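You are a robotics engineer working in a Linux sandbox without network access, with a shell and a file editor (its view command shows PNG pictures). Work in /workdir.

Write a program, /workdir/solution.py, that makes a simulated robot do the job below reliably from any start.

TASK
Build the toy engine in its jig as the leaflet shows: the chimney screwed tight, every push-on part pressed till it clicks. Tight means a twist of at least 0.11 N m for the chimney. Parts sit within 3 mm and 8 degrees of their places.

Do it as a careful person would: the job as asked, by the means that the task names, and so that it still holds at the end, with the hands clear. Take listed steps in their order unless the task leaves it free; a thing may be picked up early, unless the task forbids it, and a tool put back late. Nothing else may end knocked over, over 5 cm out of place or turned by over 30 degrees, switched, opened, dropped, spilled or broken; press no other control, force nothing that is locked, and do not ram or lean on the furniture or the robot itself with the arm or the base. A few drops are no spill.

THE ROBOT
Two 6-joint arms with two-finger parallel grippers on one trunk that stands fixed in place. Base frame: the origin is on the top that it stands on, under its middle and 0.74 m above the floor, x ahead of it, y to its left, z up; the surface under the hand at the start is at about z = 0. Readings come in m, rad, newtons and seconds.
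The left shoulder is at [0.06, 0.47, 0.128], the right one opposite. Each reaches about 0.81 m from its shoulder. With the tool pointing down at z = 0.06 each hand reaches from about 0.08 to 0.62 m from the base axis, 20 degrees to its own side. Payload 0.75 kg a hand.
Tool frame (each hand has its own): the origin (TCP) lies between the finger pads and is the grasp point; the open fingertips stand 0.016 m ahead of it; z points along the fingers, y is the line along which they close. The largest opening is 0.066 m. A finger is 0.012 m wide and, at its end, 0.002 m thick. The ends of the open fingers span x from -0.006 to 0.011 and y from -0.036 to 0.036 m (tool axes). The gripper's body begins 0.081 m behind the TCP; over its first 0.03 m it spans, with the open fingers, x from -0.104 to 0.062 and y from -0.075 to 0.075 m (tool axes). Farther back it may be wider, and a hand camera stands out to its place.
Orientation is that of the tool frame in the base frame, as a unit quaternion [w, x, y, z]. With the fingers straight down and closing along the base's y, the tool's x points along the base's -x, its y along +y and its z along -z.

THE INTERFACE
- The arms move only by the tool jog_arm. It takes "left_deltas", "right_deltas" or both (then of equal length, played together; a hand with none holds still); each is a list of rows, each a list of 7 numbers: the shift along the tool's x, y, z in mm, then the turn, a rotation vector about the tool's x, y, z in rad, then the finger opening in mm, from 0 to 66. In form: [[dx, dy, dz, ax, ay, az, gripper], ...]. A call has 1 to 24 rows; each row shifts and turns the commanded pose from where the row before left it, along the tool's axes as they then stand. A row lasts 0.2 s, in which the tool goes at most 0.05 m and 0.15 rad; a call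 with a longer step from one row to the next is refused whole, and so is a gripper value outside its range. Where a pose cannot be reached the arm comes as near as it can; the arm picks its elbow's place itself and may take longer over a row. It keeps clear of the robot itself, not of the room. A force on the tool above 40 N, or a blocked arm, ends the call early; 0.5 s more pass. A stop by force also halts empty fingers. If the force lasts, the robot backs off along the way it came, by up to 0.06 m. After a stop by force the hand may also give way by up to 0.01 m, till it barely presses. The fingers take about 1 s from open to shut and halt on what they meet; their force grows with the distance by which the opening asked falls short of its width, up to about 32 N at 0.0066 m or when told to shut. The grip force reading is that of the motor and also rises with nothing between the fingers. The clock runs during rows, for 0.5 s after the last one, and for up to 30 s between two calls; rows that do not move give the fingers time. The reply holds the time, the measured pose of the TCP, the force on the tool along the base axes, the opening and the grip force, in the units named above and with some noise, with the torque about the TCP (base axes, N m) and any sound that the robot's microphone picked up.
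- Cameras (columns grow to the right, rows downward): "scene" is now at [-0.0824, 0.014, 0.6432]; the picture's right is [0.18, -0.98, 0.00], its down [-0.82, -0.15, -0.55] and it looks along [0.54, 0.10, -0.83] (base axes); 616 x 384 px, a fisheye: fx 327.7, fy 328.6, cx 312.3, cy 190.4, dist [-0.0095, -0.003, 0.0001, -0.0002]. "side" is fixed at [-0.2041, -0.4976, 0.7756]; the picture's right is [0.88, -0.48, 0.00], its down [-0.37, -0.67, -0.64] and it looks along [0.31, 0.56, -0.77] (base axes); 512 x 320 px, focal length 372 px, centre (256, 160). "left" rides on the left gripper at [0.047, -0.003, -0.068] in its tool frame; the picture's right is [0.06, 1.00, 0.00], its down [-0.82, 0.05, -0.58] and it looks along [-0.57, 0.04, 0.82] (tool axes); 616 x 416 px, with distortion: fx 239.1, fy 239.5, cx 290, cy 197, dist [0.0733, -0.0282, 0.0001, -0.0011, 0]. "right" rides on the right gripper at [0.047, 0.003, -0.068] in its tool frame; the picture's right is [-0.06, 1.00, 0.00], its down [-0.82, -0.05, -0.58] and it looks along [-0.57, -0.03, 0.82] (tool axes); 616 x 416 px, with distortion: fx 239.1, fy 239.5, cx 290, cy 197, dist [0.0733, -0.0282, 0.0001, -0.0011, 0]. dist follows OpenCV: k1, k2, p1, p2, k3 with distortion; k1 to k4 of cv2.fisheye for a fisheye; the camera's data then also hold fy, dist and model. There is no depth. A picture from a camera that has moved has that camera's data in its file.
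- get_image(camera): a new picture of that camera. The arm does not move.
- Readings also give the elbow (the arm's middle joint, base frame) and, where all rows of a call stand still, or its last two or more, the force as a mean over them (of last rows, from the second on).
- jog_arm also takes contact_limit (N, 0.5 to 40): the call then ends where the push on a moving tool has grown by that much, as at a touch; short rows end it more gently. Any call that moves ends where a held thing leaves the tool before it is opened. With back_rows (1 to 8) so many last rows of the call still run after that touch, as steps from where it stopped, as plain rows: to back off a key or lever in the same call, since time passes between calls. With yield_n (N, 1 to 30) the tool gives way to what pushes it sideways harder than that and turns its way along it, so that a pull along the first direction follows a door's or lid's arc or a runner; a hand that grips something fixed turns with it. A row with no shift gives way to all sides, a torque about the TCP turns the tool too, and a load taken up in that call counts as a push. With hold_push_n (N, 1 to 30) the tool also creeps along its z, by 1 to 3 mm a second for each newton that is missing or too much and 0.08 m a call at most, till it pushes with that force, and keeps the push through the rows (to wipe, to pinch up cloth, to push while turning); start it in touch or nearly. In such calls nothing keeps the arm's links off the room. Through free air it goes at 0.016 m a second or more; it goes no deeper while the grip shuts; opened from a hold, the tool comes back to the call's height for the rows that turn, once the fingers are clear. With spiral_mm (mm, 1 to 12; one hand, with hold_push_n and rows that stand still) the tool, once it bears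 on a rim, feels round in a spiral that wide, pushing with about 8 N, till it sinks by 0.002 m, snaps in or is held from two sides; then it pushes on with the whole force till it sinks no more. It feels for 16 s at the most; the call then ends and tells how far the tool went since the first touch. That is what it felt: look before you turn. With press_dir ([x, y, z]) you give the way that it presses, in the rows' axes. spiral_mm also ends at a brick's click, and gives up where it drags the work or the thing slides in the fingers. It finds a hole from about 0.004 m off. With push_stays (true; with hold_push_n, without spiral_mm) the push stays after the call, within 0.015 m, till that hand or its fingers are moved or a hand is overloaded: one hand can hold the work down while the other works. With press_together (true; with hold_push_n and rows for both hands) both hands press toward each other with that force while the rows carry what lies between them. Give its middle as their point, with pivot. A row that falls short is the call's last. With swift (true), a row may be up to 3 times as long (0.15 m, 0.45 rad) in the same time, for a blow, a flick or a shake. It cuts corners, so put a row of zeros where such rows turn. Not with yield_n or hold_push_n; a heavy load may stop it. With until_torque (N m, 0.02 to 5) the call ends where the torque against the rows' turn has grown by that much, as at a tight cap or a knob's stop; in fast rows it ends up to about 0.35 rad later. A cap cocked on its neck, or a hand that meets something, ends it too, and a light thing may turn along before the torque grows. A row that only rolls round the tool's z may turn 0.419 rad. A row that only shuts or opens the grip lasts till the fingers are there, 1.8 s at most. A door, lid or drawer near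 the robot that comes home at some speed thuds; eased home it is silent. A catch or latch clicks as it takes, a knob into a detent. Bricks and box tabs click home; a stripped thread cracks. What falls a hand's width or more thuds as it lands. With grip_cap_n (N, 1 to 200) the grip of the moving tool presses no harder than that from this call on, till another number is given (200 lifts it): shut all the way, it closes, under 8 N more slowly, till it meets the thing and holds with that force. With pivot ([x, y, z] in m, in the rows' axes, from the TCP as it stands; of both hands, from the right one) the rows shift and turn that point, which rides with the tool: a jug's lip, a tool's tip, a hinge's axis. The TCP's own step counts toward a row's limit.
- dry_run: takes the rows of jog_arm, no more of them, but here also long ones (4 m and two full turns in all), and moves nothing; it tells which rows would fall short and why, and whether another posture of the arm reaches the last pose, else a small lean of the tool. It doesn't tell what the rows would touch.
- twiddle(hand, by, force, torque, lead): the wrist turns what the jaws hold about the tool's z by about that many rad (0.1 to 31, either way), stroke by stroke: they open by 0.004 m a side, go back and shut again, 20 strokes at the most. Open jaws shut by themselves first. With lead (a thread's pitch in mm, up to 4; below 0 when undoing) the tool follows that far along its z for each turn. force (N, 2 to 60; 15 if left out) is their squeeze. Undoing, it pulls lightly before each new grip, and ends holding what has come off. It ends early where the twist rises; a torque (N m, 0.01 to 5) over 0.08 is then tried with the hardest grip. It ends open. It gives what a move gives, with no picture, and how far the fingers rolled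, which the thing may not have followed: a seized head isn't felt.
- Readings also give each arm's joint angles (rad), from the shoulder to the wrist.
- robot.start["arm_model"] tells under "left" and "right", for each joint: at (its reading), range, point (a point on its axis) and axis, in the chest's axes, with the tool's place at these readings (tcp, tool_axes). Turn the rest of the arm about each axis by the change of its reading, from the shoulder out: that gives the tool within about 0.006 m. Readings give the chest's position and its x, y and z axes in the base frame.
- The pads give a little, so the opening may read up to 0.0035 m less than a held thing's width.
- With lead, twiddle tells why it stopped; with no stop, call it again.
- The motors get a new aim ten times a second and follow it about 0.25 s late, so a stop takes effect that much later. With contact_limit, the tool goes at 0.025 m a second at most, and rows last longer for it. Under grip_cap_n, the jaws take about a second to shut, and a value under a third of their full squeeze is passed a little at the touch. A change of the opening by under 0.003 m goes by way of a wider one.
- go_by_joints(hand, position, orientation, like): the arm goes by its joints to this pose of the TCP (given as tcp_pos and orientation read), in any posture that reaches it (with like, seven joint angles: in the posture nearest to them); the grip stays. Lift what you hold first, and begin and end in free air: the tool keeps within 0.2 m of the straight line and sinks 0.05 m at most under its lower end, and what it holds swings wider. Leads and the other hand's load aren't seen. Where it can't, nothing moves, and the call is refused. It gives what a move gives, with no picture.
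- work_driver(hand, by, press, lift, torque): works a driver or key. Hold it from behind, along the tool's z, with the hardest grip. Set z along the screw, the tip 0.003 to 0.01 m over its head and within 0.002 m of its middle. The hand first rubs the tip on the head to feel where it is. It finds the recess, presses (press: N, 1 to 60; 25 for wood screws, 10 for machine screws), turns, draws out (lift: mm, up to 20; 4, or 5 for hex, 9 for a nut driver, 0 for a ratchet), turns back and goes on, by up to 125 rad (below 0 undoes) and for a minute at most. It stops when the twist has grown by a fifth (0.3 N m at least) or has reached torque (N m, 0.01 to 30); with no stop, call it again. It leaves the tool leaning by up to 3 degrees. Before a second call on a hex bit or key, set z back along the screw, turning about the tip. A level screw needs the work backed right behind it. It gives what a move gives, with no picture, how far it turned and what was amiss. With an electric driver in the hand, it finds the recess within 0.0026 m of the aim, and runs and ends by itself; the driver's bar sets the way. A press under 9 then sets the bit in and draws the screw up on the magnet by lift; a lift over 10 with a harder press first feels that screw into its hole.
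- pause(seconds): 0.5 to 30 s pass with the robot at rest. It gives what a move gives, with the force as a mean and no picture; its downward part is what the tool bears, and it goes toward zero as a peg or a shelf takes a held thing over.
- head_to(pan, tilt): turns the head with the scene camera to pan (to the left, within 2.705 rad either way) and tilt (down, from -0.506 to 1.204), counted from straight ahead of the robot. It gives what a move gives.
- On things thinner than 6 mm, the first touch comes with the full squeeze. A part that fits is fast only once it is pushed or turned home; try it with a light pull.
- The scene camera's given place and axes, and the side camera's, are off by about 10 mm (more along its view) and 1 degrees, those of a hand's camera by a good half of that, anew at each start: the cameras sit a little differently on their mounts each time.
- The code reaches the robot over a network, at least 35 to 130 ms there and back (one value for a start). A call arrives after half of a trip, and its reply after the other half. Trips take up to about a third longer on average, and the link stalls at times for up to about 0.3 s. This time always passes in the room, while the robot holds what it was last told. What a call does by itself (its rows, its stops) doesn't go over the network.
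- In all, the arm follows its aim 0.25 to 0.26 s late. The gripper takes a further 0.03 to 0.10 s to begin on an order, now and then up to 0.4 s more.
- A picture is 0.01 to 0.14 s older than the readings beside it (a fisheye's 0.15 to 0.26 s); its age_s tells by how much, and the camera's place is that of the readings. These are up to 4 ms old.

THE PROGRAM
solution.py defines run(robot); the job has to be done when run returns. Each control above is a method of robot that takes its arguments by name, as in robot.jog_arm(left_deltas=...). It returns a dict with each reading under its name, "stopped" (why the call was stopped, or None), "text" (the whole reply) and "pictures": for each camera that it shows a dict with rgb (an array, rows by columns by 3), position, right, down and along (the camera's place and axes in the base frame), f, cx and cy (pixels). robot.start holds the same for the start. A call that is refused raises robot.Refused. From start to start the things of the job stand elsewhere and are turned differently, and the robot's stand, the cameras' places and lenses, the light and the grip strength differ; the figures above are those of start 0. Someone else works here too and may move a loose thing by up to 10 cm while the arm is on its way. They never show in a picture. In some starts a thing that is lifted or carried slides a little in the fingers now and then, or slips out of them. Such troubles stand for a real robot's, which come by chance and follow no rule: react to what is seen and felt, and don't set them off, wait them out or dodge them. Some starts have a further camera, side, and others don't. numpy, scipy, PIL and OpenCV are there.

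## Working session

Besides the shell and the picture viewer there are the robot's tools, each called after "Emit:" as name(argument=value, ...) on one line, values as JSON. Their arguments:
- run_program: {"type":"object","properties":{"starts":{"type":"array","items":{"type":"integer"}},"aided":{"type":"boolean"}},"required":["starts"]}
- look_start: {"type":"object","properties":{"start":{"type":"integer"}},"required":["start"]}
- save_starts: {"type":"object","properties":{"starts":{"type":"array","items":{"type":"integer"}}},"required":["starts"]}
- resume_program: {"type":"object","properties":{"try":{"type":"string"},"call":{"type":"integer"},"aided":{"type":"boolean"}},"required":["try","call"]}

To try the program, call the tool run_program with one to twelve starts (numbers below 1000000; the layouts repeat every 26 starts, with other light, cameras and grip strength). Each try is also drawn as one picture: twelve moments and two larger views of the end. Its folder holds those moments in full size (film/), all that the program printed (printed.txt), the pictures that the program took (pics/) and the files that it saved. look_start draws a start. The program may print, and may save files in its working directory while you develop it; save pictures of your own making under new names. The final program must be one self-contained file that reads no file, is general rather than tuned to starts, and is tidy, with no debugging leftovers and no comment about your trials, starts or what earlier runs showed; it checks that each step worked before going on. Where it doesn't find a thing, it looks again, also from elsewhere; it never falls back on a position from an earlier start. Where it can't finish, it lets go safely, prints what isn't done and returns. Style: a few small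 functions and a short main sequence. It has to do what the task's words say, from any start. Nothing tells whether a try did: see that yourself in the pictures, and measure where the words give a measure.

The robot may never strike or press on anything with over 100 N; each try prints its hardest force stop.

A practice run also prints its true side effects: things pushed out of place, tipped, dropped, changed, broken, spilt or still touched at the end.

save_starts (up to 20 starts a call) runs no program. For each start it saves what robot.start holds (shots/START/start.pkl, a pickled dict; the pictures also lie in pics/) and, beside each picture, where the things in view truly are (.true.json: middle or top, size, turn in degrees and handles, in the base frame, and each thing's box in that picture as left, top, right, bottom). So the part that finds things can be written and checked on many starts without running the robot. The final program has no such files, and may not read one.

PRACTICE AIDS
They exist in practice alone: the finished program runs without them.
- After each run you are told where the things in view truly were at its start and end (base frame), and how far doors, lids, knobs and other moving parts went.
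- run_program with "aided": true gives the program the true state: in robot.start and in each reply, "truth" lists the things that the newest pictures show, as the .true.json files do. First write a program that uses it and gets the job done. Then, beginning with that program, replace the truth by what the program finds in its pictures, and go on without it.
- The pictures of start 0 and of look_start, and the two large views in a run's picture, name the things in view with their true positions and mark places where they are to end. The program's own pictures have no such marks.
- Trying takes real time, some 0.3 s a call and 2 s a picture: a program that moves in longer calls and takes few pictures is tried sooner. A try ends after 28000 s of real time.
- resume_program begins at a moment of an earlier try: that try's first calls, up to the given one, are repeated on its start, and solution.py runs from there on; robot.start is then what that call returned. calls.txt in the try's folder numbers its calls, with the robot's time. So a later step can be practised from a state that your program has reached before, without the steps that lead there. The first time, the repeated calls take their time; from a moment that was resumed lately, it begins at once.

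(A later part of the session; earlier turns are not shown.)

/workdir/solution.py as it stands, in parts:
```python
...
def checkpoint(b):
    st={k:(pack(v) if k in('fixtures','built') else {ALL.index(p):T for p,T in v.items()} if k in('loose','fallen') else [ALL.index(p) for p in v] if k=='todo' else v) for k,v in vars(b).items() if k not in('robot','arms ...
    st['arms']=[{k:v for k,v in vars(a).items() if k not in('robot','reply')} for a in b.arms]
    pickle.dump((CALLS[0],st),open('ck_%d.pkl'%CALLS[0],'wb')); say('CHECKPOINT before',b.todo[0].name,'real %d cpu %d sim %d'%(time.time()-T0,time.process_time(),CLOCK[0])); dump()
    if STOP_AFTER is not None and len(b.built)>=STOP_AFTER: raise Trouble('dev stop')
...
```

Emit:
run_program(starts=[172,154,140,141,142,143])

```text
start 172: the program crashed; ended at 797 s after 516 calls; force stops 0; side effects: none; picture: runs/049_start172/film.png
truly, at the start (base frame, m): engine chassis middle [0.189, -0.23, 0.012], turned 90.0 degrees; geared wheelset middle [0.11, -0.21, 0.026], turned 90.0 degrees; plain wheelset middle [0.11, -0.262, 0.026], turned 90.0 degrees; plain wheelset middle [0.11, -0.158, 0.026], turned 90.0 degrees; engine motor middle [-0.067, -0.086, 0.008], turned 87.0 degrees; ballast weight middle [0.052, -0.198, 0.011], turned 82.0 degrees; green boiler middle [0.158, 0.205, 0.025], turned 75.0 degrees; green cell middle [0.019, -0.328, 0.007], turned 106.0 degrees; red footplate middle [0.243, 0.156, 0.035], turned 86.0 degrees; chimney middle [0.081, 0.243, 0.015], turned 100.0 degrees; yellow dome middle [0.031, 0.176, 0.009], turned 66.0 degrees; headlamp middle [-0.104, 0.266, 0.009], turned 97.0 degrees; blue cab middle [0.23, 0.367, 0.022], turned 77.0 degrees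; cab roof middle [-0.063, 0.159, 0.007], turned 65.0 degrees; coal bunker middle [-0.092, 0.324, 0.012], turned 74.0 degrees
truly, at the end (base frame, m): engine chassis middle [0.085, 0.023, 0.034], turned 90.0 degrees; geared wheelset middle [0.086, -0.011, 0.03], turned 90.0 degrees; plain wheelset middle [0.085, 0.033, 0.03], turned 90.0 degrees; plain wheelset middle [0.084, 0.078, 0.03], turned 91.0 degrees; engine motor middle [0.084, -0.027, 0.038], turned 90.0 degrees; ballast weight middle [0.084, 0.095, 0.036], turned -90.0 degrees; green boiler middle [0.158, 0.205, 0.025], turned 75.0 degrees; green cell middle [0.019, -0.328, 0.007], turned 106.0 degrees; red footplate middle [0.243, 0.156, 0.035], turned 86.0 degrees; chimney middle [0.081, 0.243, 0.015], turned 100.0 degrees; yellow dome middle [0.031, 0.176, 0.009], turned 66.0 degrees; headlamp middle [-0.104, 0.266, 0.009], turned 97.0 degrees; blue cab middle [0.23, 0.367, 0.022], turned 77.0 degrees; cab roof middle [-0.063, 0.159, 0.007], turned 65.0 degrees; coal bunker middle [-0.092, 0.324, 0.012], turned 74.0 degrees; engine leaflet middle [-0.267, 0.104, 0.133], turned 81.0 degrees
motor: it has been moved
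motor: no clear way
weight: it has slid in the fingers
Traceback (most recent call last):
  File "solution.py", line 1769, in run
    try: _run(robot)
         ~~~~^^^^^^^
  File "solution.py", line 1713, in run
    checkpoint(bench)
    ~~~~~~~~~~^^^^^^^
  File "solution.py", line 1758, in checkpoint
    pickle.dump((CALLS[0],st),open('ck_%d.pkl'%CALLS[0],'wb')); say('CHECKPOINT before',b.todo[0].name,'real %d cpu %d sim %d'%(time.time()-T0,time.process_time(),CLOCK[0])); dump()
    ~~~~~~~~~~~^^^^^^^^^^^^^^^^^^^^^^^^^^^^^^^^^^^^^^^^^^^^^^^
_pickle.PicklingError: Can't pickle <class '<run_path>.Part'>: import of module '<run_path>' failed

start 154: the program ran to its end; ended at 1303 s after 820 calls; force stops 0; side effects: none; picture: runs/049_start154/film.png
truly, at the start (base frame, m): engine chassis middle [0.011, 0.179, 0.012], turned -94.0 degrees; geared wheelset middle [0.09, 0.21, 0.026], turned -90.0 degrees; plain wheelset middle [0.09, 0.262, 0.026], turned -90.0 degrees; plain wheelset middle [0.09, 0.158, 0.026], turned -90.0 degrees; engine motor middle [0.252, 0.009, 0.008], turned -93.0 degrees; ballast weight middle [0.273, 0.162, 0.011], turned -88.0 degrees; green boiler middle [0.017, -0.124, 0.025], turned -79.0 degrees; green cell middle [0.113, 0.334, 0.007], turned -72.0 degrees; red footplate middle [-0.003, -0.288, 0.035], turned -104.0 degrees; chimney middle [0.269, -0.156, 0.015], turned -93.0 degrees; yellow dome middle [0.131, -0.228, 0.009], turned -87.0 degrees; blue cab middle [0.206, -0.377, 0.022], turned -105.0 degrees; cab roof middle [0.265, -0.262, 0.007], turned -65.0 degrees; coal bunker middle [0.279, -0.336, 0.012], turned -127.0 degrees; small parts carton middle [0.495, 0.43, 0.065], turned -84.0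 degrees; small parts carton middle [0.505, -0.56, 0.065], turned -93.0 degrees
truly, at the end (base frame, m): engine chassis middle [0.115, -0.024, 0.034], turned -90.0 degrees; geared wheelset middle [0.114, 0.009, 0.03], turned -90.0 degrees; plain wheelset middle [0.114, -0.034, 0.03], turned -90.0 degrees; plain wheelset middle [0.116, -0.079, 0.03], turned -90.0 degrees; engine motor middle [0.115, 0.025, 0.038], turned -90.0 degrees; ballast weight middle [0.115, -0.097, 0.035], turned -91.0 degrees; green boiler middle [0.116, -0.058, 0.079], turned -90.0 degrees; green cell middle [0.115, -0.034, 0.04], turned -90.0 degrees; red footplate middle [0.115, -0.031, 0.072], turned -90.0 degrees; chimney middle [0.115, -0.087, 0.11], turned -116.0 degrees; yellow dome middle [0.116, -0.051, 0.105], turned -88.0 degrees; headlamp middle [0.115, -0.109, 0.063], turned -90.0 degrees; blue cab middle [0.115, 0.008, 0.076], turned -90.0 degrees; cab roof middle [0.115, 0.008, 0.099], turned -90.0 degrees; coal bunker middle [0.115, 0.042, 0.066], turned -90.0 degrees; small parts carton middle [0.495, 0.43, 0.065], turned -84.0 degrees
The engine is built.

start 140: the program ran to its end; ended at 1343 s after 795 calls; force stops 0; side effects: none; picture: runs/049_start140/film.png
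truly, at the start (base frame, m): engine chassis middle [0.047, 0.294, 0.012], turned -82.0 degrees; geared wheelset middle [0.14, 0.26, 0.026], turned -90.0 degrees; plain wheelset middle [0.14, 0.312, 0.026], turned -90.0 degrees; plain wheelset middle [0.14, 0.208, 0.026], turned -90.0 degrees; engine motor middle [0.273, 0.142, 0.008], turned -88.0 degrees; ballast weight middle [0.2, 0.229, 0.011], turned -86.0 degrees; green boiler middle [0.078, -0.092, 0.025], turned -84.0 degrees; green cell middle [0.174, 0.382, 0.007], turned -69.0 degrees; red footplate middle [0.048, -0.258, 0.035], turned -98.0 degrees; chimney middle [0.259, -0.061, 0.015], turned -75.0 degrees; yellow dome middle [0.239, -0.143, 0.009], turned -98.0 degrees; headlamp middle [0.227, -0.226, 0.009], turned -118.0 degrees; blue cab middle [0.195, -0.326, 0.022], turned -115.0 degrees; cab roof middle [0.339, -0.187, 0.007], turned -94.0 degrees; coal bunker middle [0.158, -0.139, 0.012], turned -109.0 degrees; engine leaflet middle [0.453, 0.097, 0.133], turned -74.0 degrees
truly, at the end (base frame, m): engine chassis middle [0.165, 0.026, 0.034], turned -90.0 degrees; geared wheelset middle [0.165, 0.06, 0.03], turned -90.0 degrees; plain wheelset middle [0.164, 0.016, 0.03], turned -90.0 degrees; plain wheelset middle [0.165, -0.028, 0.03], turned -90.0 degrees; engine motor middle [0.164, 0.076, 0.038], turned -90.0 degrees; ballast weight middle [0.165, -0.047, 0.035], turned -90.0 degrees; green boiler middle [0.165, -0.007, 0.079], turned -90.0 degrees; green cell middle [0.164, 0.016, 0.04], turned -90.0 degrees; red footplate middle [0.164, 0.019, 0.072], turned -90.0 degrees; chimney middle [0.164, -0.037, 0.11], turned -95.0 degrees; yellow dome middle [0.165, 0.0, 0.105],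 turned -105.0 degrees; headlamp middle [0.164, -0.059, 0.063], turned -90.0 degrees; blue cab middle [0.165, 0.058, 0.076], turned -90.0 degrees; cab roof middle [0.165, 0.058, 0.099], turned -90.0 degrees; coal bunker middle [0.165, 0.092, 0.066], turned -90.0 degrees; small parts carton middle [0.545, 0.48, 0.065], turned -84.0 degrees
chassis: out of reach
The engine is built.

start 141: the program ran to its end; ended at 1248 s after 785 calls; force stops 1, the hardest at 41 N; side effects: none; picture: runs/049_start141/film.png
truly, at the start (base frame, m): engine chassis middle [0.006, 0.245, 0.012], turned -95.0 degrees; geared wheelset middle [0.14, 0.26, 0.026], turned -90.0 degrees; plain wheelset middle [0.14, 0.312, 0.026], turned -90.0 degrees; plain wheelset middle [0.14, 0.208, 0.026], turned -90.0 degrees; engine motor middle [0.341, 0.102, 0.008], turned -71.0 degrees; ballast weight middle [0.307, 0.258, 0.011], turned -81.0 degrees; green boiler middle [0.142, -0.161, 0.025], turned -90.0 degrees; green cell middle [0.376, 0.307, 0.007], turned -113.0 degrees; red footplate middle [0.055, -0.235, 0.035], turned -96.0 degrees; chimney middle [0.313, -0.077, 0.015], turned -88.0 degrees; yellow dome middle [0.241, -0.071, 0.009], turned -69.0 degrees; headlamp middle [0.204, -0.271, 0.009], turned -68.0 degrees; blue cab middle [0.2, -0.348, 0.022], turned -98.0 degrees; cab roof middle [0.307, -0.152, 0.007], turned -55.0 degrees; coal bunker middle [0.284, -0.236, 0.012], turned -65.0 degrees; engine leaflet middle [0.502, 0.036, 0.133], turned -98.0 degrees
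truly, at the end (base frame, m): engine chassis middle [0.164, 0.026, 0.034], turned -90.0 degrees; geared wheelset middle [0.163, 0.059, 0.03], turned -90.0 degrees; plain wheelset middle [0.163, 0.015, 0.03], turned -90.0 degrees; plain wheelset middle [0.164, -0.028, 0.03], turned -90.0 degrees; engine motor middle [0.164, 0.076, 0.038], turned -91.0 degrees; ballast weight middle [0.164, -0.046, 0.035], turned -90.0 degrees; green boiler middle [0.164, -0.008, 0.079], turned -90.0 degrees; green cell middle [0.164, 0.016, 0.041], turned -91.0 degrees; red footplate middle [0.164, 0.019, 0.072], turned -90.0 degrees; chimney middle [0.164, -0.037, 0.11], turned -108.0 degrees; yellow dome middle [0.164, -0.001, 0.105], turned 5.0 degrees; headlamp middle [0.164, -0.059, 0.063], turned -90.0 degrees; blue cab middle [0.164, 0.058, 0.076], turned -90.0 degrees; cab roof middle [0.164, 0.058, 0.099], turned -90.0 degrees; coal bunker middle [0.164, 0.092, 0.066], turned -90.0 degrees; small parts carton middle [0.545, 0.48, 0.065], turned -84.0 degrees
dome: stopped in row 1 (right hand): the force on the tool passed its limit at 41 N (the readings are from after the stop); the commanded pose is now the measured one
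The engine is built.

start 142: the program ran to its end; ended at 1249 s after 794 calls; force stops 0; side effects: none; picture: runs/049_start142/film.png
truly, at the start (base frame, m): engine chassis middle [0.038, 0.197, 0.012], turned -102.0 degrees; geared wheelset middle [0.14, 0.26, 0.026], turned -90.0 degrees; plain wheelset middle [0.14, 0.312, 0.026], turned -90.0 degrees; plain wheelset middle [0.14, 0.208, 0.026], turned -90.0 degrees; engine motor middle [0.199, 0.197, 0.008], turned -90.0 degrees; ballast weight middle [0.203, 0.308, 0.011], turned -99.0 degrees; green boiler middle [0.127, -0.183, 0.025], turned -99.0 degrees; green cell middle [0.261, 0.347, 0.007], turned -76.0 degrees; red footplate middle [0.033, -0.164, 0.035], turned -76.0 degrees; chimney middle [0.232, -0.141, 0.015], turned -62.0 degrees; yellow dome middle [0.202, -0.187, 0.009], turned -106.0 degrees; headlamp middle [0.178, -0.228, 0.009], turned -107.0 degrees; blue cab middle [0.233, -0.329, 0.022], turned -120.0 degrees; cab roof middle [0.311, -0.169, 0.007], turned -92.0 degrees; coal bunker middle [0.281, -0.231, 0.012], turned -81.0 degrees; engine leaflet middle [0.408, 0.096, 0.133], turned -96.0 degrees
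truly, at the end (base frame, m): engine chassis middle [0.165, 0.026, 0.034], turned -90.0 degrees; geared wheelset middle [0.164, 0.06, 0.03], turned -90.0 degrees; plain wheelset middle [0.164, 0.016, 0.03], turned -90.0 degrees; plain wheelset middle [0.164, -0.029, 0.03], turned -90.0 degrees; engine motor middle [0.164, 0.076, 0.038], turned -91.0 degrees; ballast weight middle [0.165, -0.047, 0.035], turned -90.0 degrees; green boiler middle [0.164, -0.008, 0.079], turned -90.0 degrees; green cell middle [0.165, 0.016, 0.04], turned -90.0 degrees; red footplate middle [0.165, 0.02, 0.072], turned -90.0 degrees; chimney middle [0.165, -0.036, 0.11], turned -83.0 degrees; yellow dome middle [0.164, -0.001, 0.105], turned -108.0 degrees; headlamp middle [0.165, -0.059, 0.063], turned -89.0 degrees; blue cab middle [0.165, 0.059, 0.076], turned -90.0 degrees; cab roof middle [0.165, 0.059, 0.099], turned -90.0 degrees; coal bunker middle [0.164, 0.092, 0.066], turned -90.0 degrees; small parts carton middle [0.545, 0.48, 0.065], turned -84.0 degrees
The engine is built.

start 143: the program ran to its end; ended at 1244 s after 770 calls; force stops 0; side effects: none; picture: runs/049_start143/film.png
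truly, at the start (base frame, m): engine chassis middle [0.059, 0.253, 0.012], turned -86.0 degrees; geared wheelset middle [0.14, 0.26, 0.026], turned -90.0 degrees; plain wheelset middle [0.14, 0.312, 0.026], turned -90.0 degrees; plain wheelset middle [0.14, 0.208, 0.026], turned -90.0 degrees; engine motor middle [0.263, 0.053, 0.008], turned -126.0 degrees; ballast weight middle [0.286, 0.301, 0.011], turned -54.0 degrees; green boiler middle [0.153, -0.209, 0.025], turned -90.0 degrees; green cell middle [0.293, 0.361, 0.007], turned -81.0 degrees; red footplate middle [0.061, -0.237, 0.035], turned -93.0 degrees; chimney middle [0.268, -0.089, 0.015], turned -56.0 degrees; yellow dome middle [0.188, -0.129, 0.009], turned -61.0 degrees; headlamp middle [0.211, -0.171, 0.009], turned -74.0 degrees; blue cab middle [0.152, -0.342, 0.022], turned -114.0 degrees; cab roof middle [0.297, -0.204, 0.007], turned -57.0 degrees; coal bunker middle [0.406, -0.229, 0.012], turned -85.0 degrees; engine leaflet middle [0.43, 0.106, 0.133], turned -93.0 degrees
truly, at the end (base frame, m): engine chassis middle [0.164, 0.026, 0.034], turned -90.0 degrees; geared wheelset middle [0.164, 0.059, 0.03], turned -90.0 degrees; plain wheelset middle [0.164, 0.015, 0.03], turned -90.0 degrees; plain wheelset middle [0.163, -0.028, 0.03], turned -90.0 degrees; engine motor middle [0.164, 0.076, 0.038], turned -90.0 degrees; ballast weight middle [0.164, -0.047, 0.035], turned -90.0 degrees; green boiler middle [0.164, -0.008, 0.079], turned -90.0 degrees; green cell middle [0.164, 0.016, 0.04], turned -90.0 degrees; red footplate middle [0.164, 0.019, 0.072], turned -90.0 degrees; chimney middle [0.164, -0.037, 0.11], turned -92.0 degrees; yellow dome middle [0.164, -0.001, 0.105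], turned -45.0 degrees; headlamp middle [0.164, -0.059, 0.063], turned -90.0 degrees; blue cab middle [0.164, 0.058, 0.076], turned -90.0 degrees; cab roof middle [0.164, 0.058, 0.099], turned -90.0 degrees; coal bunker middle [0.164, 0.092, 0.066], turned -90.0 degrees; small parts carton middle [0.545, 0.48, 0.065], turned -84.0 degrees
The engine is built.
```

```bash
cd /workdir; sed -i "s/if k=='todo' else v/if k in('todo','slid') else v/g" dev/hooks.py; grep -c "in('todo','slid')" dev/hooks.py; sed -n '/CHECKPOINT before dome/,/CHECKPOINT before headlamp/p' runs/049_start141/log.txt | cut -c1-220; echo; sed -n '/CHECKPOINT before chassis/,/CHECKPOINT before geared/p' runs/049_start140/log.txt | cut -c1-240
```

```text
2
[540] CHECKPOINT before dome real 1434 cpu 112 sim 877
[541] grasp 23.89 True 19 [ -2.3 0. 18.5 0. -0. 180. ] [ [171., -34., 178.] ,  [267., -51., 149.] ,  [243., -68., 120.] ,  [243., -68., 89.] ]
[543] explain 0.31 [( 0.33 ,  [ -1., -0., -0., 0., 0., -29.]  , ( 0.02 ,  [ 11., -2., -0., 0., 0., -46.]  , ( 0.0 ,  [ 6., 10., -0., 0., 0., -47.]  ]
[543] see dome 0.76 47 [ 0.01 -0. 0.09 -0. -0. 0.04]
[546] see dome 0.81 59 [ 0.22 0.1 0.35 -0. -0.01 0.01]
[549] ease 2 [0.09 2.19 6.15] [ -4.38 -25.74 -15.5 19.94 5.38 -37.56] [2.4 8.63 5.95 1.82 1.5 1.25] [ 1.15 0.44 1.65 -0.01 1.06 -1.53]
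[550] ease 3 [0.09 2.39 6.05] [ -5.04 -33.53 -15.5 24.83 4.08 -38.5 ] [2.4 9.93 5.95 2.63 1.72 1.25] [ 1.15 0.44 1.65 -0.01 1.06 -1.53]
[551] ease 4 [0.18 2.59 5.94] [ -5.61 -40.17 -25.04 29.47 4.51 -40.27] [ 2.4 11.04 4.36 3.2 1.65 1.55] [ 1.15 0.44 1.65 -0.01 1.07 -1.53]
[553]  >> jog_arm ['stopped in row 1 (right hand : the force on the tool passed its limit at 41 N (the readings are from after the stop ; the commanded pose is now the measured one']
[553] TROUBLE dome stopped in row 1 (right hand : the force on the tool passed its limit at 41 N (the readings are from after the stop ; the commanded pose is now the measured one [ 242.27 -66.07 25.08 -174.73 39.97 0.31
[564] explain 0.4 [( 0.49 ,  [ 2., -9., -0., -0., 0., -63.]  , ( 0.3 ,  [ 10., -6., 9., 79., -52., -52.]  , ( 0.25 ,  [ 5., -11., 18., -97., -152., 0.]  ]
[564] FOUND dome 0.49 [241.96 -78.68 0.02 0. 0. -88.48]
[565] grasp 23.66 True 19 [ -2.3 0. 18.5 0. -0. 180. ] [ [283., -82., 67.] ,  [283., -78., 78.] ,  [244., -78., 89.] ,  [244., -78., 89.] ]
[567] explain 0.29 [( 0.3 ,  [ -1., 2., 0., 0., 0., 148.]  , ( 0.01 ,  [-11., 8., 0., 0., 0., -11.]  ]
[567] see dome 0.81 57 [ 0.04 0.01 0.16 -0. -0.01 0.01]
[571] see dome 0.83 59 [ 0.1 0.14 0.36 0. -0.01 0.02]
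[574] gripped 18.3 [0.56 0.85 0.02]
[576] held [ 0.79 ] [ 0.15 0.4 0.55 -0. -0.22 0. ]
[577] way [ [245., -82., 75.] ,  [245., 5., 109.] ,  [212., 5., 143.] ,  [212., 5., 143.] ]
[580] held [ 0.72 ] [ 0.12 0.03 0.2 -0.01 -0.04 0. ]
[580] engine 0.75 153 [0.37 0.2 0.44] [ 0.65 -0.23 0.1 0.09 -0.02 0.03]
[582] held [ 0.77 ] [ 0.02 -0.01 0.04 -0.01 -0.02 -0. ]
[582] engine 0.76 149 [0.31 0.21 0.39] [ 0.09 0.22 -0.18 0.02 -0.05 0.01]
[587] held [ 0.79 ] [ 0.01 -0.03 0.06 0.01 -0.04 0. ]
[587] engine 0.76 124 [0.3 0.21 0.32] [-0.11 0.28 0.17 0.04 -0. 0.03]
[587] hold 1.64
[588] entry [ 0.33 0.01 8.49 -0.01 -0.17 0.17]
[589] down 5.5 [-0.87 0.13 8.41 -0.01 0.15 -0. ]
[590] down 3 [-0.22 -0.3 4.3 -0.01 -0.01 -0.01]
[591]  >> jog_arm ['heard: snap']
[591] push 4 [ 0.8 -0.44 1.19 -0.1 -0.42 -0.02] [-0.37, -0.59, 2.69]
[597] CHECKPOINT before headlamp real 1605 cpu 129 sim 968

[70] CHECKPOINT before chassis real 191 cpu 42 sim 104
[71] grasp 22.89 True 40 [-2.39 0. 20.02 0. 10. 0. ] [ [290., 440., 142.] ,  [246., 281., 115.] ,  [ 48., 278., 89.] ,  [ 48., 278., 89.] ]
[73] explain 0.21 [( 0.23 ,  [1., 1., 0., 0., 0., 2.]  , ( 0.07 ,  [-43., -0., 0., 0., 0., 2.]  , ( 0.01 ,  [-117., -98., 0., 0., 0., 167.]  ]
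[73] see chassis 0.75 700 [-0.09 0. -0.7 0.06 0.1 0. ]
[76] see chassis 0.72 700 [ 0.04 0.32 0.24 0. -0.05 0.07]
[81] gripped 39.0 [ 0.85 -0.1 0.29]
[83] held [ 0.6 ,  0.59 ] [ 1.72 0.16 1.2 -0.16 -10.05 0.1 ]
[84] way [ [ 49., 291., 120.] ,  [140., 108., 120.] ,  [210., 22., 120.] ,  [210., 22., 74.] ]
[87] held [ 0.17 ,  0.57 ] [ 2.84 -0. 1.74 -0.13 -20.53 0.23]
[87] engine 0.85 128 [0.45 0.28 0.55] [ 0.32 0.53 -0.12 0.05 -0.01 0.05]
[88] TROUBLE chassis out of reach [ 200.15 19.7 80.66 -121.38 -121.16 -14.4 ] 39.0
[90] held [ 0.6 ,  0.6 ] [ 0.33 -0.06 0.13 -0.1 -2.25 -0.26]
[91] spot -1.67 [ 46.2 179.99 7.82 -2.72 -4.28 -64.1 ] True
[93] held [ 0.61 ] [ 0. 0.01 -0.06 0.04 -0.02 -0.03]
[107] explain 0.32 [( 0.35 ,  [ 1., 0., 0., 0., 0., -0.]  , ( 0.21 ,  [ 0., 1., 23., 180., -0., 0.]  , ( 0.11 ,  [ -63., 2., 23., -2., -180., -0.]  ]
[107] FOUND chassis 0.35 [ 46.31 179.79 0. 0. 0. -64.19]
[108] grasp 24.56 True 40 [-3.7 0. 20. 0. -0. 0. ] [ [109., 236., 134.] ,  [ 77., 209., 127.] ,  [ 45., 183., 120.] ,  [ 45., 183., 90.] ]
[110] explain 0.31 [( 0.34 ,  [-0., 0., 0., 0., 0., -0.]  , ( 0.12 ,  [-44., 0., 0., 0., 0., -0.]  , ( 0.09 ,  [41., 0., 0., 0., 0., -0.]  ]
[110] see chassis 0.75 700 [ 0.14 0.01 -0.45 -0. -0.02 0. ]
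[113] see chassis 0.69 700 [-0.17 0.45 0.2 0.02 -0. 0.05]
[116] gripped 39.4 [0.54 0.05 0.81]
[118] held [ 0.61 ] [-0.07 0.19 0.51 0.08 0.22 0.18]
[119] way [ [ 44., 183., 120.] ,  [127., 104., 120.] ,  [211., 25., 120.] ,  [211., 25., 75.] ]
[122] held [ 0.61 ] [-0.02 -0.04 0.1 -0.03 0.02 0.01]
[122] engine 0.84 132 [1.33 0.52 1.01] [ 0.2 -0.27 0.18 -0.01 -0.02 -0. ]
[124] held [ 0.62 ] [-0.05 -0.01 0.04 -0.05 0.07 0.01]
[124] engine 0.89 166 [0.52 0.12 0.23] [-0.18 -0.09 -0.18 -0.01 0.06 -0.05]
[127] held [ 0.6 ,  0.6 ] [ 0. -0. 0.02 -0.02 0. -0. ]
[127] engine 0.86 184 [0.43 0.11 0.19] [-0.09 0.09 0.15 0.02 0.04 -0. ]
[127] hold 4.08
[129] entry [ 0.49 -0.29 10.41 -0.07 0.05 0.05]
[130] down 7.5 [ 0.8 -0.12 7.61 -0.08 0.05 0.03]
[131] down 5 [-0.32 0.24 4.12 0.15 -0.04 0.01]
[132] push 4 [-0.85 -0.48 0.62 0.15 0.12 -0.01] [0.78, -1.13, 4.2]
[133] push 8 [-0.85 -0.38 0.42 0.15 0.12 -0.01] [1.11, -4.19, 14.25]
[135] held [ 0.58 ,  0.58 ] [-0.03 -0.03 0.06 -0.05 0.12 -0.02]
[135] engine 0.85 217 [0.47 0.11 0.17] [ 0.11 0.19 0.17 0.06 -0.02 -0.03]
[135] relaxed [-0.6 -0.6 0.61 0.12 0.01 0. ]
[141] engine 0.87 372 [0.39 0.11 0.28] [ 0.04 -0.42 -0.36 -0.04 0.02 -0.02]
[141] SEAT chassis 0.63 [-0.31 -0.49 0.25 -0.19 -0.12 0.07]
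[141] CHECKPOINT before geared wheelset real 377 cpu 71 sim 242
```

```bash
cd /workdir && sed -n '/CHECKPOINT before motor/,$p' runs/049_start172/log.txt | grep -v " engine " | cut -c1-260 | head -70
```

```text
[283] CHECKPOINT before motor real 601 cpu 77 sim 434
[284] grasp 0.0 False 20.0 [ -4.79 0. 19.1 0. 0. 180. ] [ [ 81., 81., 150.] ,  [ 81., -93., 150.] ,  [-69., -93., 150.] ,  [-69., -93., 89.] ]
[287] explain 0.27 [( 0.29 ,  [-1., 0., 0., 0., 0., 1.]  , ( 0.04 ,  [-16., 114., 0., 0., 0., -13.]  , ( 0.04 ,  [ -1., 113., 0., 0., 0., -11.]  ]
[287] see motor 0.49 213 [ 0.01 0. 0.05 -0.01 0.01 0. ]
[293] see motor 0.0 213 [-0.03 -0.25 0.01 0. -0. 0.03]
[293] TROUBLE motor it has been moved [-68.77 -94.33 38.81 128.7 125.51 -0.21] 31.7
[303]  >> dry_run ["right hand would fall short: row 4, 5, 6 (row 4: the arm would meet the robot's body; short by 0.03 m and 0.262 rad; another posture of the arm reaches the last pose "]
[304]  >> dry_run ["right hand would fall short: row 4, 5, 6 (row 4: the arm would meet the robot's body; short by 0.03 m and 0.262 rad; another posture of the arm reaches the last pose "]
[305]  >> dry_run ["right hand would fall short: row 3, 4, 5, 6 (row 3: the arm would meet the robot's body; short by 0.021 m and 0.192 rad; another posture of the arm reaches the last pose "]
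[306]  >> dry_run ["right hand would fall short: row 2, 3, 4, 5, 6 (row 2: the arm would meet the robot's body; short by 0.02 m and 0.192 rad; another posture of the arm reaches the last pos"]
[307]  >> dry_run ["right hand would fall short: row 2, 3, 4, 5, 6 (row 2: the arm would meet the robot's body; short by 0.03 m and 0.262 rad; another posture of the arm reaches the last pos"]
[308]  >> dry_run ["right hand would fall short: row 2, 3, 4, 5, 6 (row 2: the arm would meet the robot's body; short by 0.026 m and 0.244 rad; another posture of the arm reaches the last po"]
[309]  >> dry_run ["right hand would fall short: row 3, 4, 5, 6, 7, 8 (row 3: the arm would meet the robot's body; short by 0.014 m and 0.157 rad; another posture of the arm reaches the last"]
[310]  >> dry_run ["right hand would fall short: row 3, 4, 5, 6, 7, 8 (row 3: the arm would meet the robot's body; short by 0.014 m and 0.157 rad; another posture of the arm reaches the last"]
[311]  >> dry_run ["right hand would fall short: row 3, 4, 5, 6, 7, 8 (row 3: the arm would meet the robot's body; short by 0.024 m and 0.279 rad; another posture of the arm reaches the last"]
[312]  >> dry_run ["right hand would fall short: row 2, 3, 4, 5, 6, 7, 8 (row 2: the arm would meet the robot's body; short by 0.017 m and 0.192 rad; another posture of the arm reaches the l"]
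[313]  >> dry_run ["right hand would fall short: row 2, 3, 4, 5, 6, 7, 8 (row 2: the arm would meet the robot's body; short by 0.004 m and 0.157 rad; another posture of the arm reaches the l"]
[314]  >> dry_run ["right hand would fall short: row 2, 3, 4, 5, 6, 7, 8 (row 2: the arm would meet the robot's body; short by 0.004 m and 0.157 rad; another posture of the arm reaches the l"]
[317] explain 0.0 [( 0.02 ,  [108., 79., 23., -37., -84., -37.]  , ( 0.01 ,  [ 63., -16., 9., 5., -14., 116.]  , ( 0.01 ,  [ 62., -19., 24., -2., -170., -1.]  ]
[320] lead 0.15 [-146.86 -69.78 -0.1 0. 0. 97.12]
[326] explain 0.26 [( 0.28 ,  [ 0., -1., 0., 0., 0., 1.]  , ( 0.24 ,  [ 0., -1., 15., -180., -1., -0.]  , ( 0.2 ,  [-1., 6., 8., 73., 2., 3.]  ]
[326] FOUND motor 0.28 [-145.97 -69.55 -0.1 0. 0. 97.94]
[327] grasp 24.88 True 19.5 [-6.7 0. 20.5 0. -0. 0. ] [ [-151., -113., 72.] ,  [-208., -95., 81.] ,  [-145., -76., 90.] ,  [-145., -76., 90.] ]
[329] explain 0.27 [( 0.3 ,  [ 1., 1., -0., 0., 0., 0.]  , ( 0.03 ,  [ 24., -21., -0., 0., 0., 91.]  , ( 0.03 ,  [-12., 13., -0., 0., 0., 84.]  ]
[329] see motor 0.6 199 [-0.15 0.03 0.18 0.01 -0.01 -0.05]
[332] see motor 0.58 219 [ 0.06 -0.17 0.37 0.01 0.04 -0.25]
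[334] gripped 18.5 [ 0.41 -0.35 0.99]
[336] held [ 0.59 ,  0.58 ] [-0.16 -0.36 0.18 0. 0.55 -0.05]
[337]  >> dry_run ["right hand would fall short: row 3, 4, 5, 6, 7 (row 3: the arm would meet the robot's body; short by 0.066 m and 0.017 rad; another posture of the arm reaches the last po"]
[338]  >> dry_run ["right hand would fall short: row 2, 3, 4, 5, 6 (row 2: the arm would meet the robot's body; short by 0.028 m and 0.0 rad; another posture of the arm reaches the last pose"]
[339]  >> dry_run ["right hand would fall short: row 2, 3, 4, 5, 6 (row 2: the arm would meet the robot's body; short by 0.042 m and 0.017 rad; another posture of the arm reaches the last po"]
[340]  >> dry_run ["right hand would fall short: row 2, 3, 4, 5, 6 (row 2: the arm would meet the robot's body; short by 0.052 m and 0.017 rad; another posture of the arm reaches the last po"]
[341]  >> dry_run ["right hand would fall short: row 3, 4, 5, 6, 7, 8 (row 3: the arm would meet the robot's body; short by 0.082 m and 0.035 rad; another posture of the arm reaches the last"]
[342]  >> dry_run ["right hand would fall short: row 2, 3, 4, 5, 6 (row 2: the arm would meet the robot's body; short by 0.035 m and 0.017 rad; another posture of the arm reaches the last po"]
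[342] TROUBLE motor no clear way [-143.35 -78.12 44.57 135.19 -118.66 1.12] 18.5
[344] held [ 0.61 ] [-0.21 0.02 0.76 -0. -0.19 -0.04]
[345] spot 6.85 [ -64.21 -162.32 0.05 -0.02 -0.01 91.01] True
[347] held [ 0.59 ,  0.58 ] [-0.1 -0.08 0.16 0.01 0.09 -0.02]
[356] grasp 25.0 True 19.5 [-6.7 0. 20.5 0. -0. 0. ] [ [ -64., -169., 76.] ,  [ -64., -169., 83.] ,  [ -64., -169., 90.] ,  [ -64., -169., 90.] ]
[358] explain 0.24 [( 0.26 ,  [ 1., 0., 0., 0., 0., -0.]  , ( 0.02 ,  [ 24., -22., 0., 0., 0., 90.]  , ( 0.02 ,  [-12., -13., 0., 0., 0., -86.]  ]
[358] see motor 0.55 199 [-0.05 0.01 0.1 0.01 -0. 0.09]
[363] see motor 0.56 219 [ 0.3 -0.09 0.32 0.02 0.06 -0.01]
[366] gripped 18.8 [ 0.09 0.27 -0.35]
[368] held [ 0.58 ,  0.57 ] [-0.15 -0.44 0.43 -0.02 0.69 0.07]
[369] way [ [ -64., -168., 95.] ,  [ 125., -168., 95.] ,  [125., -32., 95.] ,  [125., -32., 86.] ]
[372] held [ 0.54 ,  0.55 ] [-0.05 0.07 -0.11 -0.01 0.02 0.12]
[374] held [ 0.45 ,  0.4 ] [-0.03 0.02 -0.02 -0. 0.03 0.01]
[378] held [ 0.55 ,  0.55 ] [-0. -0. 0.05 0. -0.02 -0.01]
[378] hold 2.23
[380] entry [ 0.06 -0.11 10.15 -0.16 0.03 0.05]
[381] down 7.5 [0.11 1.23 7.81 0.24 0.12 0.14]
[382] down 5 [-0.84 1.27 4.94 0.25 -0.04 0.23]
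[383] push 4 [-1.12 1.14 1.07 0.18 -0.12 -0.08] [1.67, 6.6, 3.53]
[384] push 8 [-1.33 0.99 0.06 0.34 -0.12 -0.08] [0.89, 6.0, 15.01]
[386] held [ 0.53 ,  0.53 ] [ 0.04 0.01 0.08 -0.01 0.07 0. ]
[386] relaxed [-1.12 0.97 0.71 0.31 -0.18 -0.22]
[392] SEAT motor 0.62 [-0.68 0.68 0.31 -0.22 -0.12 0.09]
[392] CHECKPOINT before weight real 811 cpu 128 sim 606
[393] grasp 21.32 True 22 [ 0.64 0. 29.93 0. -12. 0. ] [ [ 82., -36., 105.] ,  [ 120., -117., 101.] ,  [ 39., -198., 98.] ,  [ 39., -198., 98.] ]
[395] explain 0.27 [( 0.35 ,  [ 0., -1., 0., 0., 0., 89.]  , ( 0.24 ,  [ 1., -1., 0., 0., 0., 83.]  , ( 0.19 ,  [11., -2., 0., 0., 0., -0.]  ]
[395] see weight 0.34 196 [ 2.06 0.02 -0.1 0. 0.01 0.47]
[400] see weight 0.38 194 [-1.27 -0.07 -0.36 -0. -0.03 0.09]
[403] gripped 20.9 [-0.16 0.09 0.45]
[405] held [ 0.34 ,  0.28 ] [-0.11 -0.21 0.11 0.03 0.15 -0.02]
[406] way [ [ 54., -202., 120.] ,  [148., -52., 120.] ,  [123., 97., 120.] ,  [123., 97., 96.] ]
[409] held [ 0.61 ] [-0.09 -0.06 0.12 -0. 0.59 0. ]
[412] held [ 0.47 ,  0.54 ] [-0.01 0.06 0.02 0.03 0.05 -0.01]
[420] held [ 0.46 ,  0.61 ] [ 0.56 -0.36 -1.47 0.05 1.22 -0.02]
[420] hold 2.4
[422] ease 2 [-0.13 0.67 -4.72] [ -0.93 14.62 21.3 -3.6 -24.15 -10.25] [1.92 8.3 5.64 1.51 1.25 2.29] [ 1.51 0.65 1.18 0.03 1.1 -0.1 ]
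```

```bash
cd /workdir && wc -l src/*.py && cat dev/build.py
```

```text
  187 src/a_geometry.py
  189 src/b_parts.py
  349 src/c_vision.py
  195 src/d_arm.py
   69 src/e_calibration.py
  244 src/f_bench.py
  371 src/g_work.py
  116 src/h_main.py
 1720 total
# build.py dev [RUN CALL] [stop=N] | final
import sys,glob,re
a=sys.argv[1:]
if a[0]=='dev':
    s="for f in ('load','hooks'): exec(open('/workdir/dev/%s.py'%f).read())\n"
    for x in a[1:]:
        if x.startswith('stop='): s+='STOP_AFTER=%s\n'%x[5:]
    for x in a[1:]:
        if x.startswith('use='): s+="exec(open('/workdir/dev/%s.py').read())\n"%x[4:]
    r=[x for x in a[1:] if '=' not in x]
    if r: s+="RESUME=(%r,%s)\n"%tuple(r)
elif a[0]=='log':
    l=open('/workdir/dev/load.py').read().split('\n')
    s="import os,pickle,time\nos.environ['OMP_NUM_THREADS']=os.environ['OPENBLAS_NUM_THREADS']='1'\n"+''.join(open(f).read() for f in sorted(glob.glob('/workdir/src/*.py')))
    s+='\n'.join(x for x in l if x.startswith(('cv2.setNum','np.set_print','def six','NAME=','def pack')))+'\n'+open('/workdir/dev/hooks.py').read()
else:
    s=''.join(open(f).read() for f in sorted(glob.glob('/workdir/src/*.py')))
    s=re.sub(r'^ *(say|checkpoint)\(.*\n','',s,flags=re.M)
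open('/workdir/solution.py','w').write(s)
```

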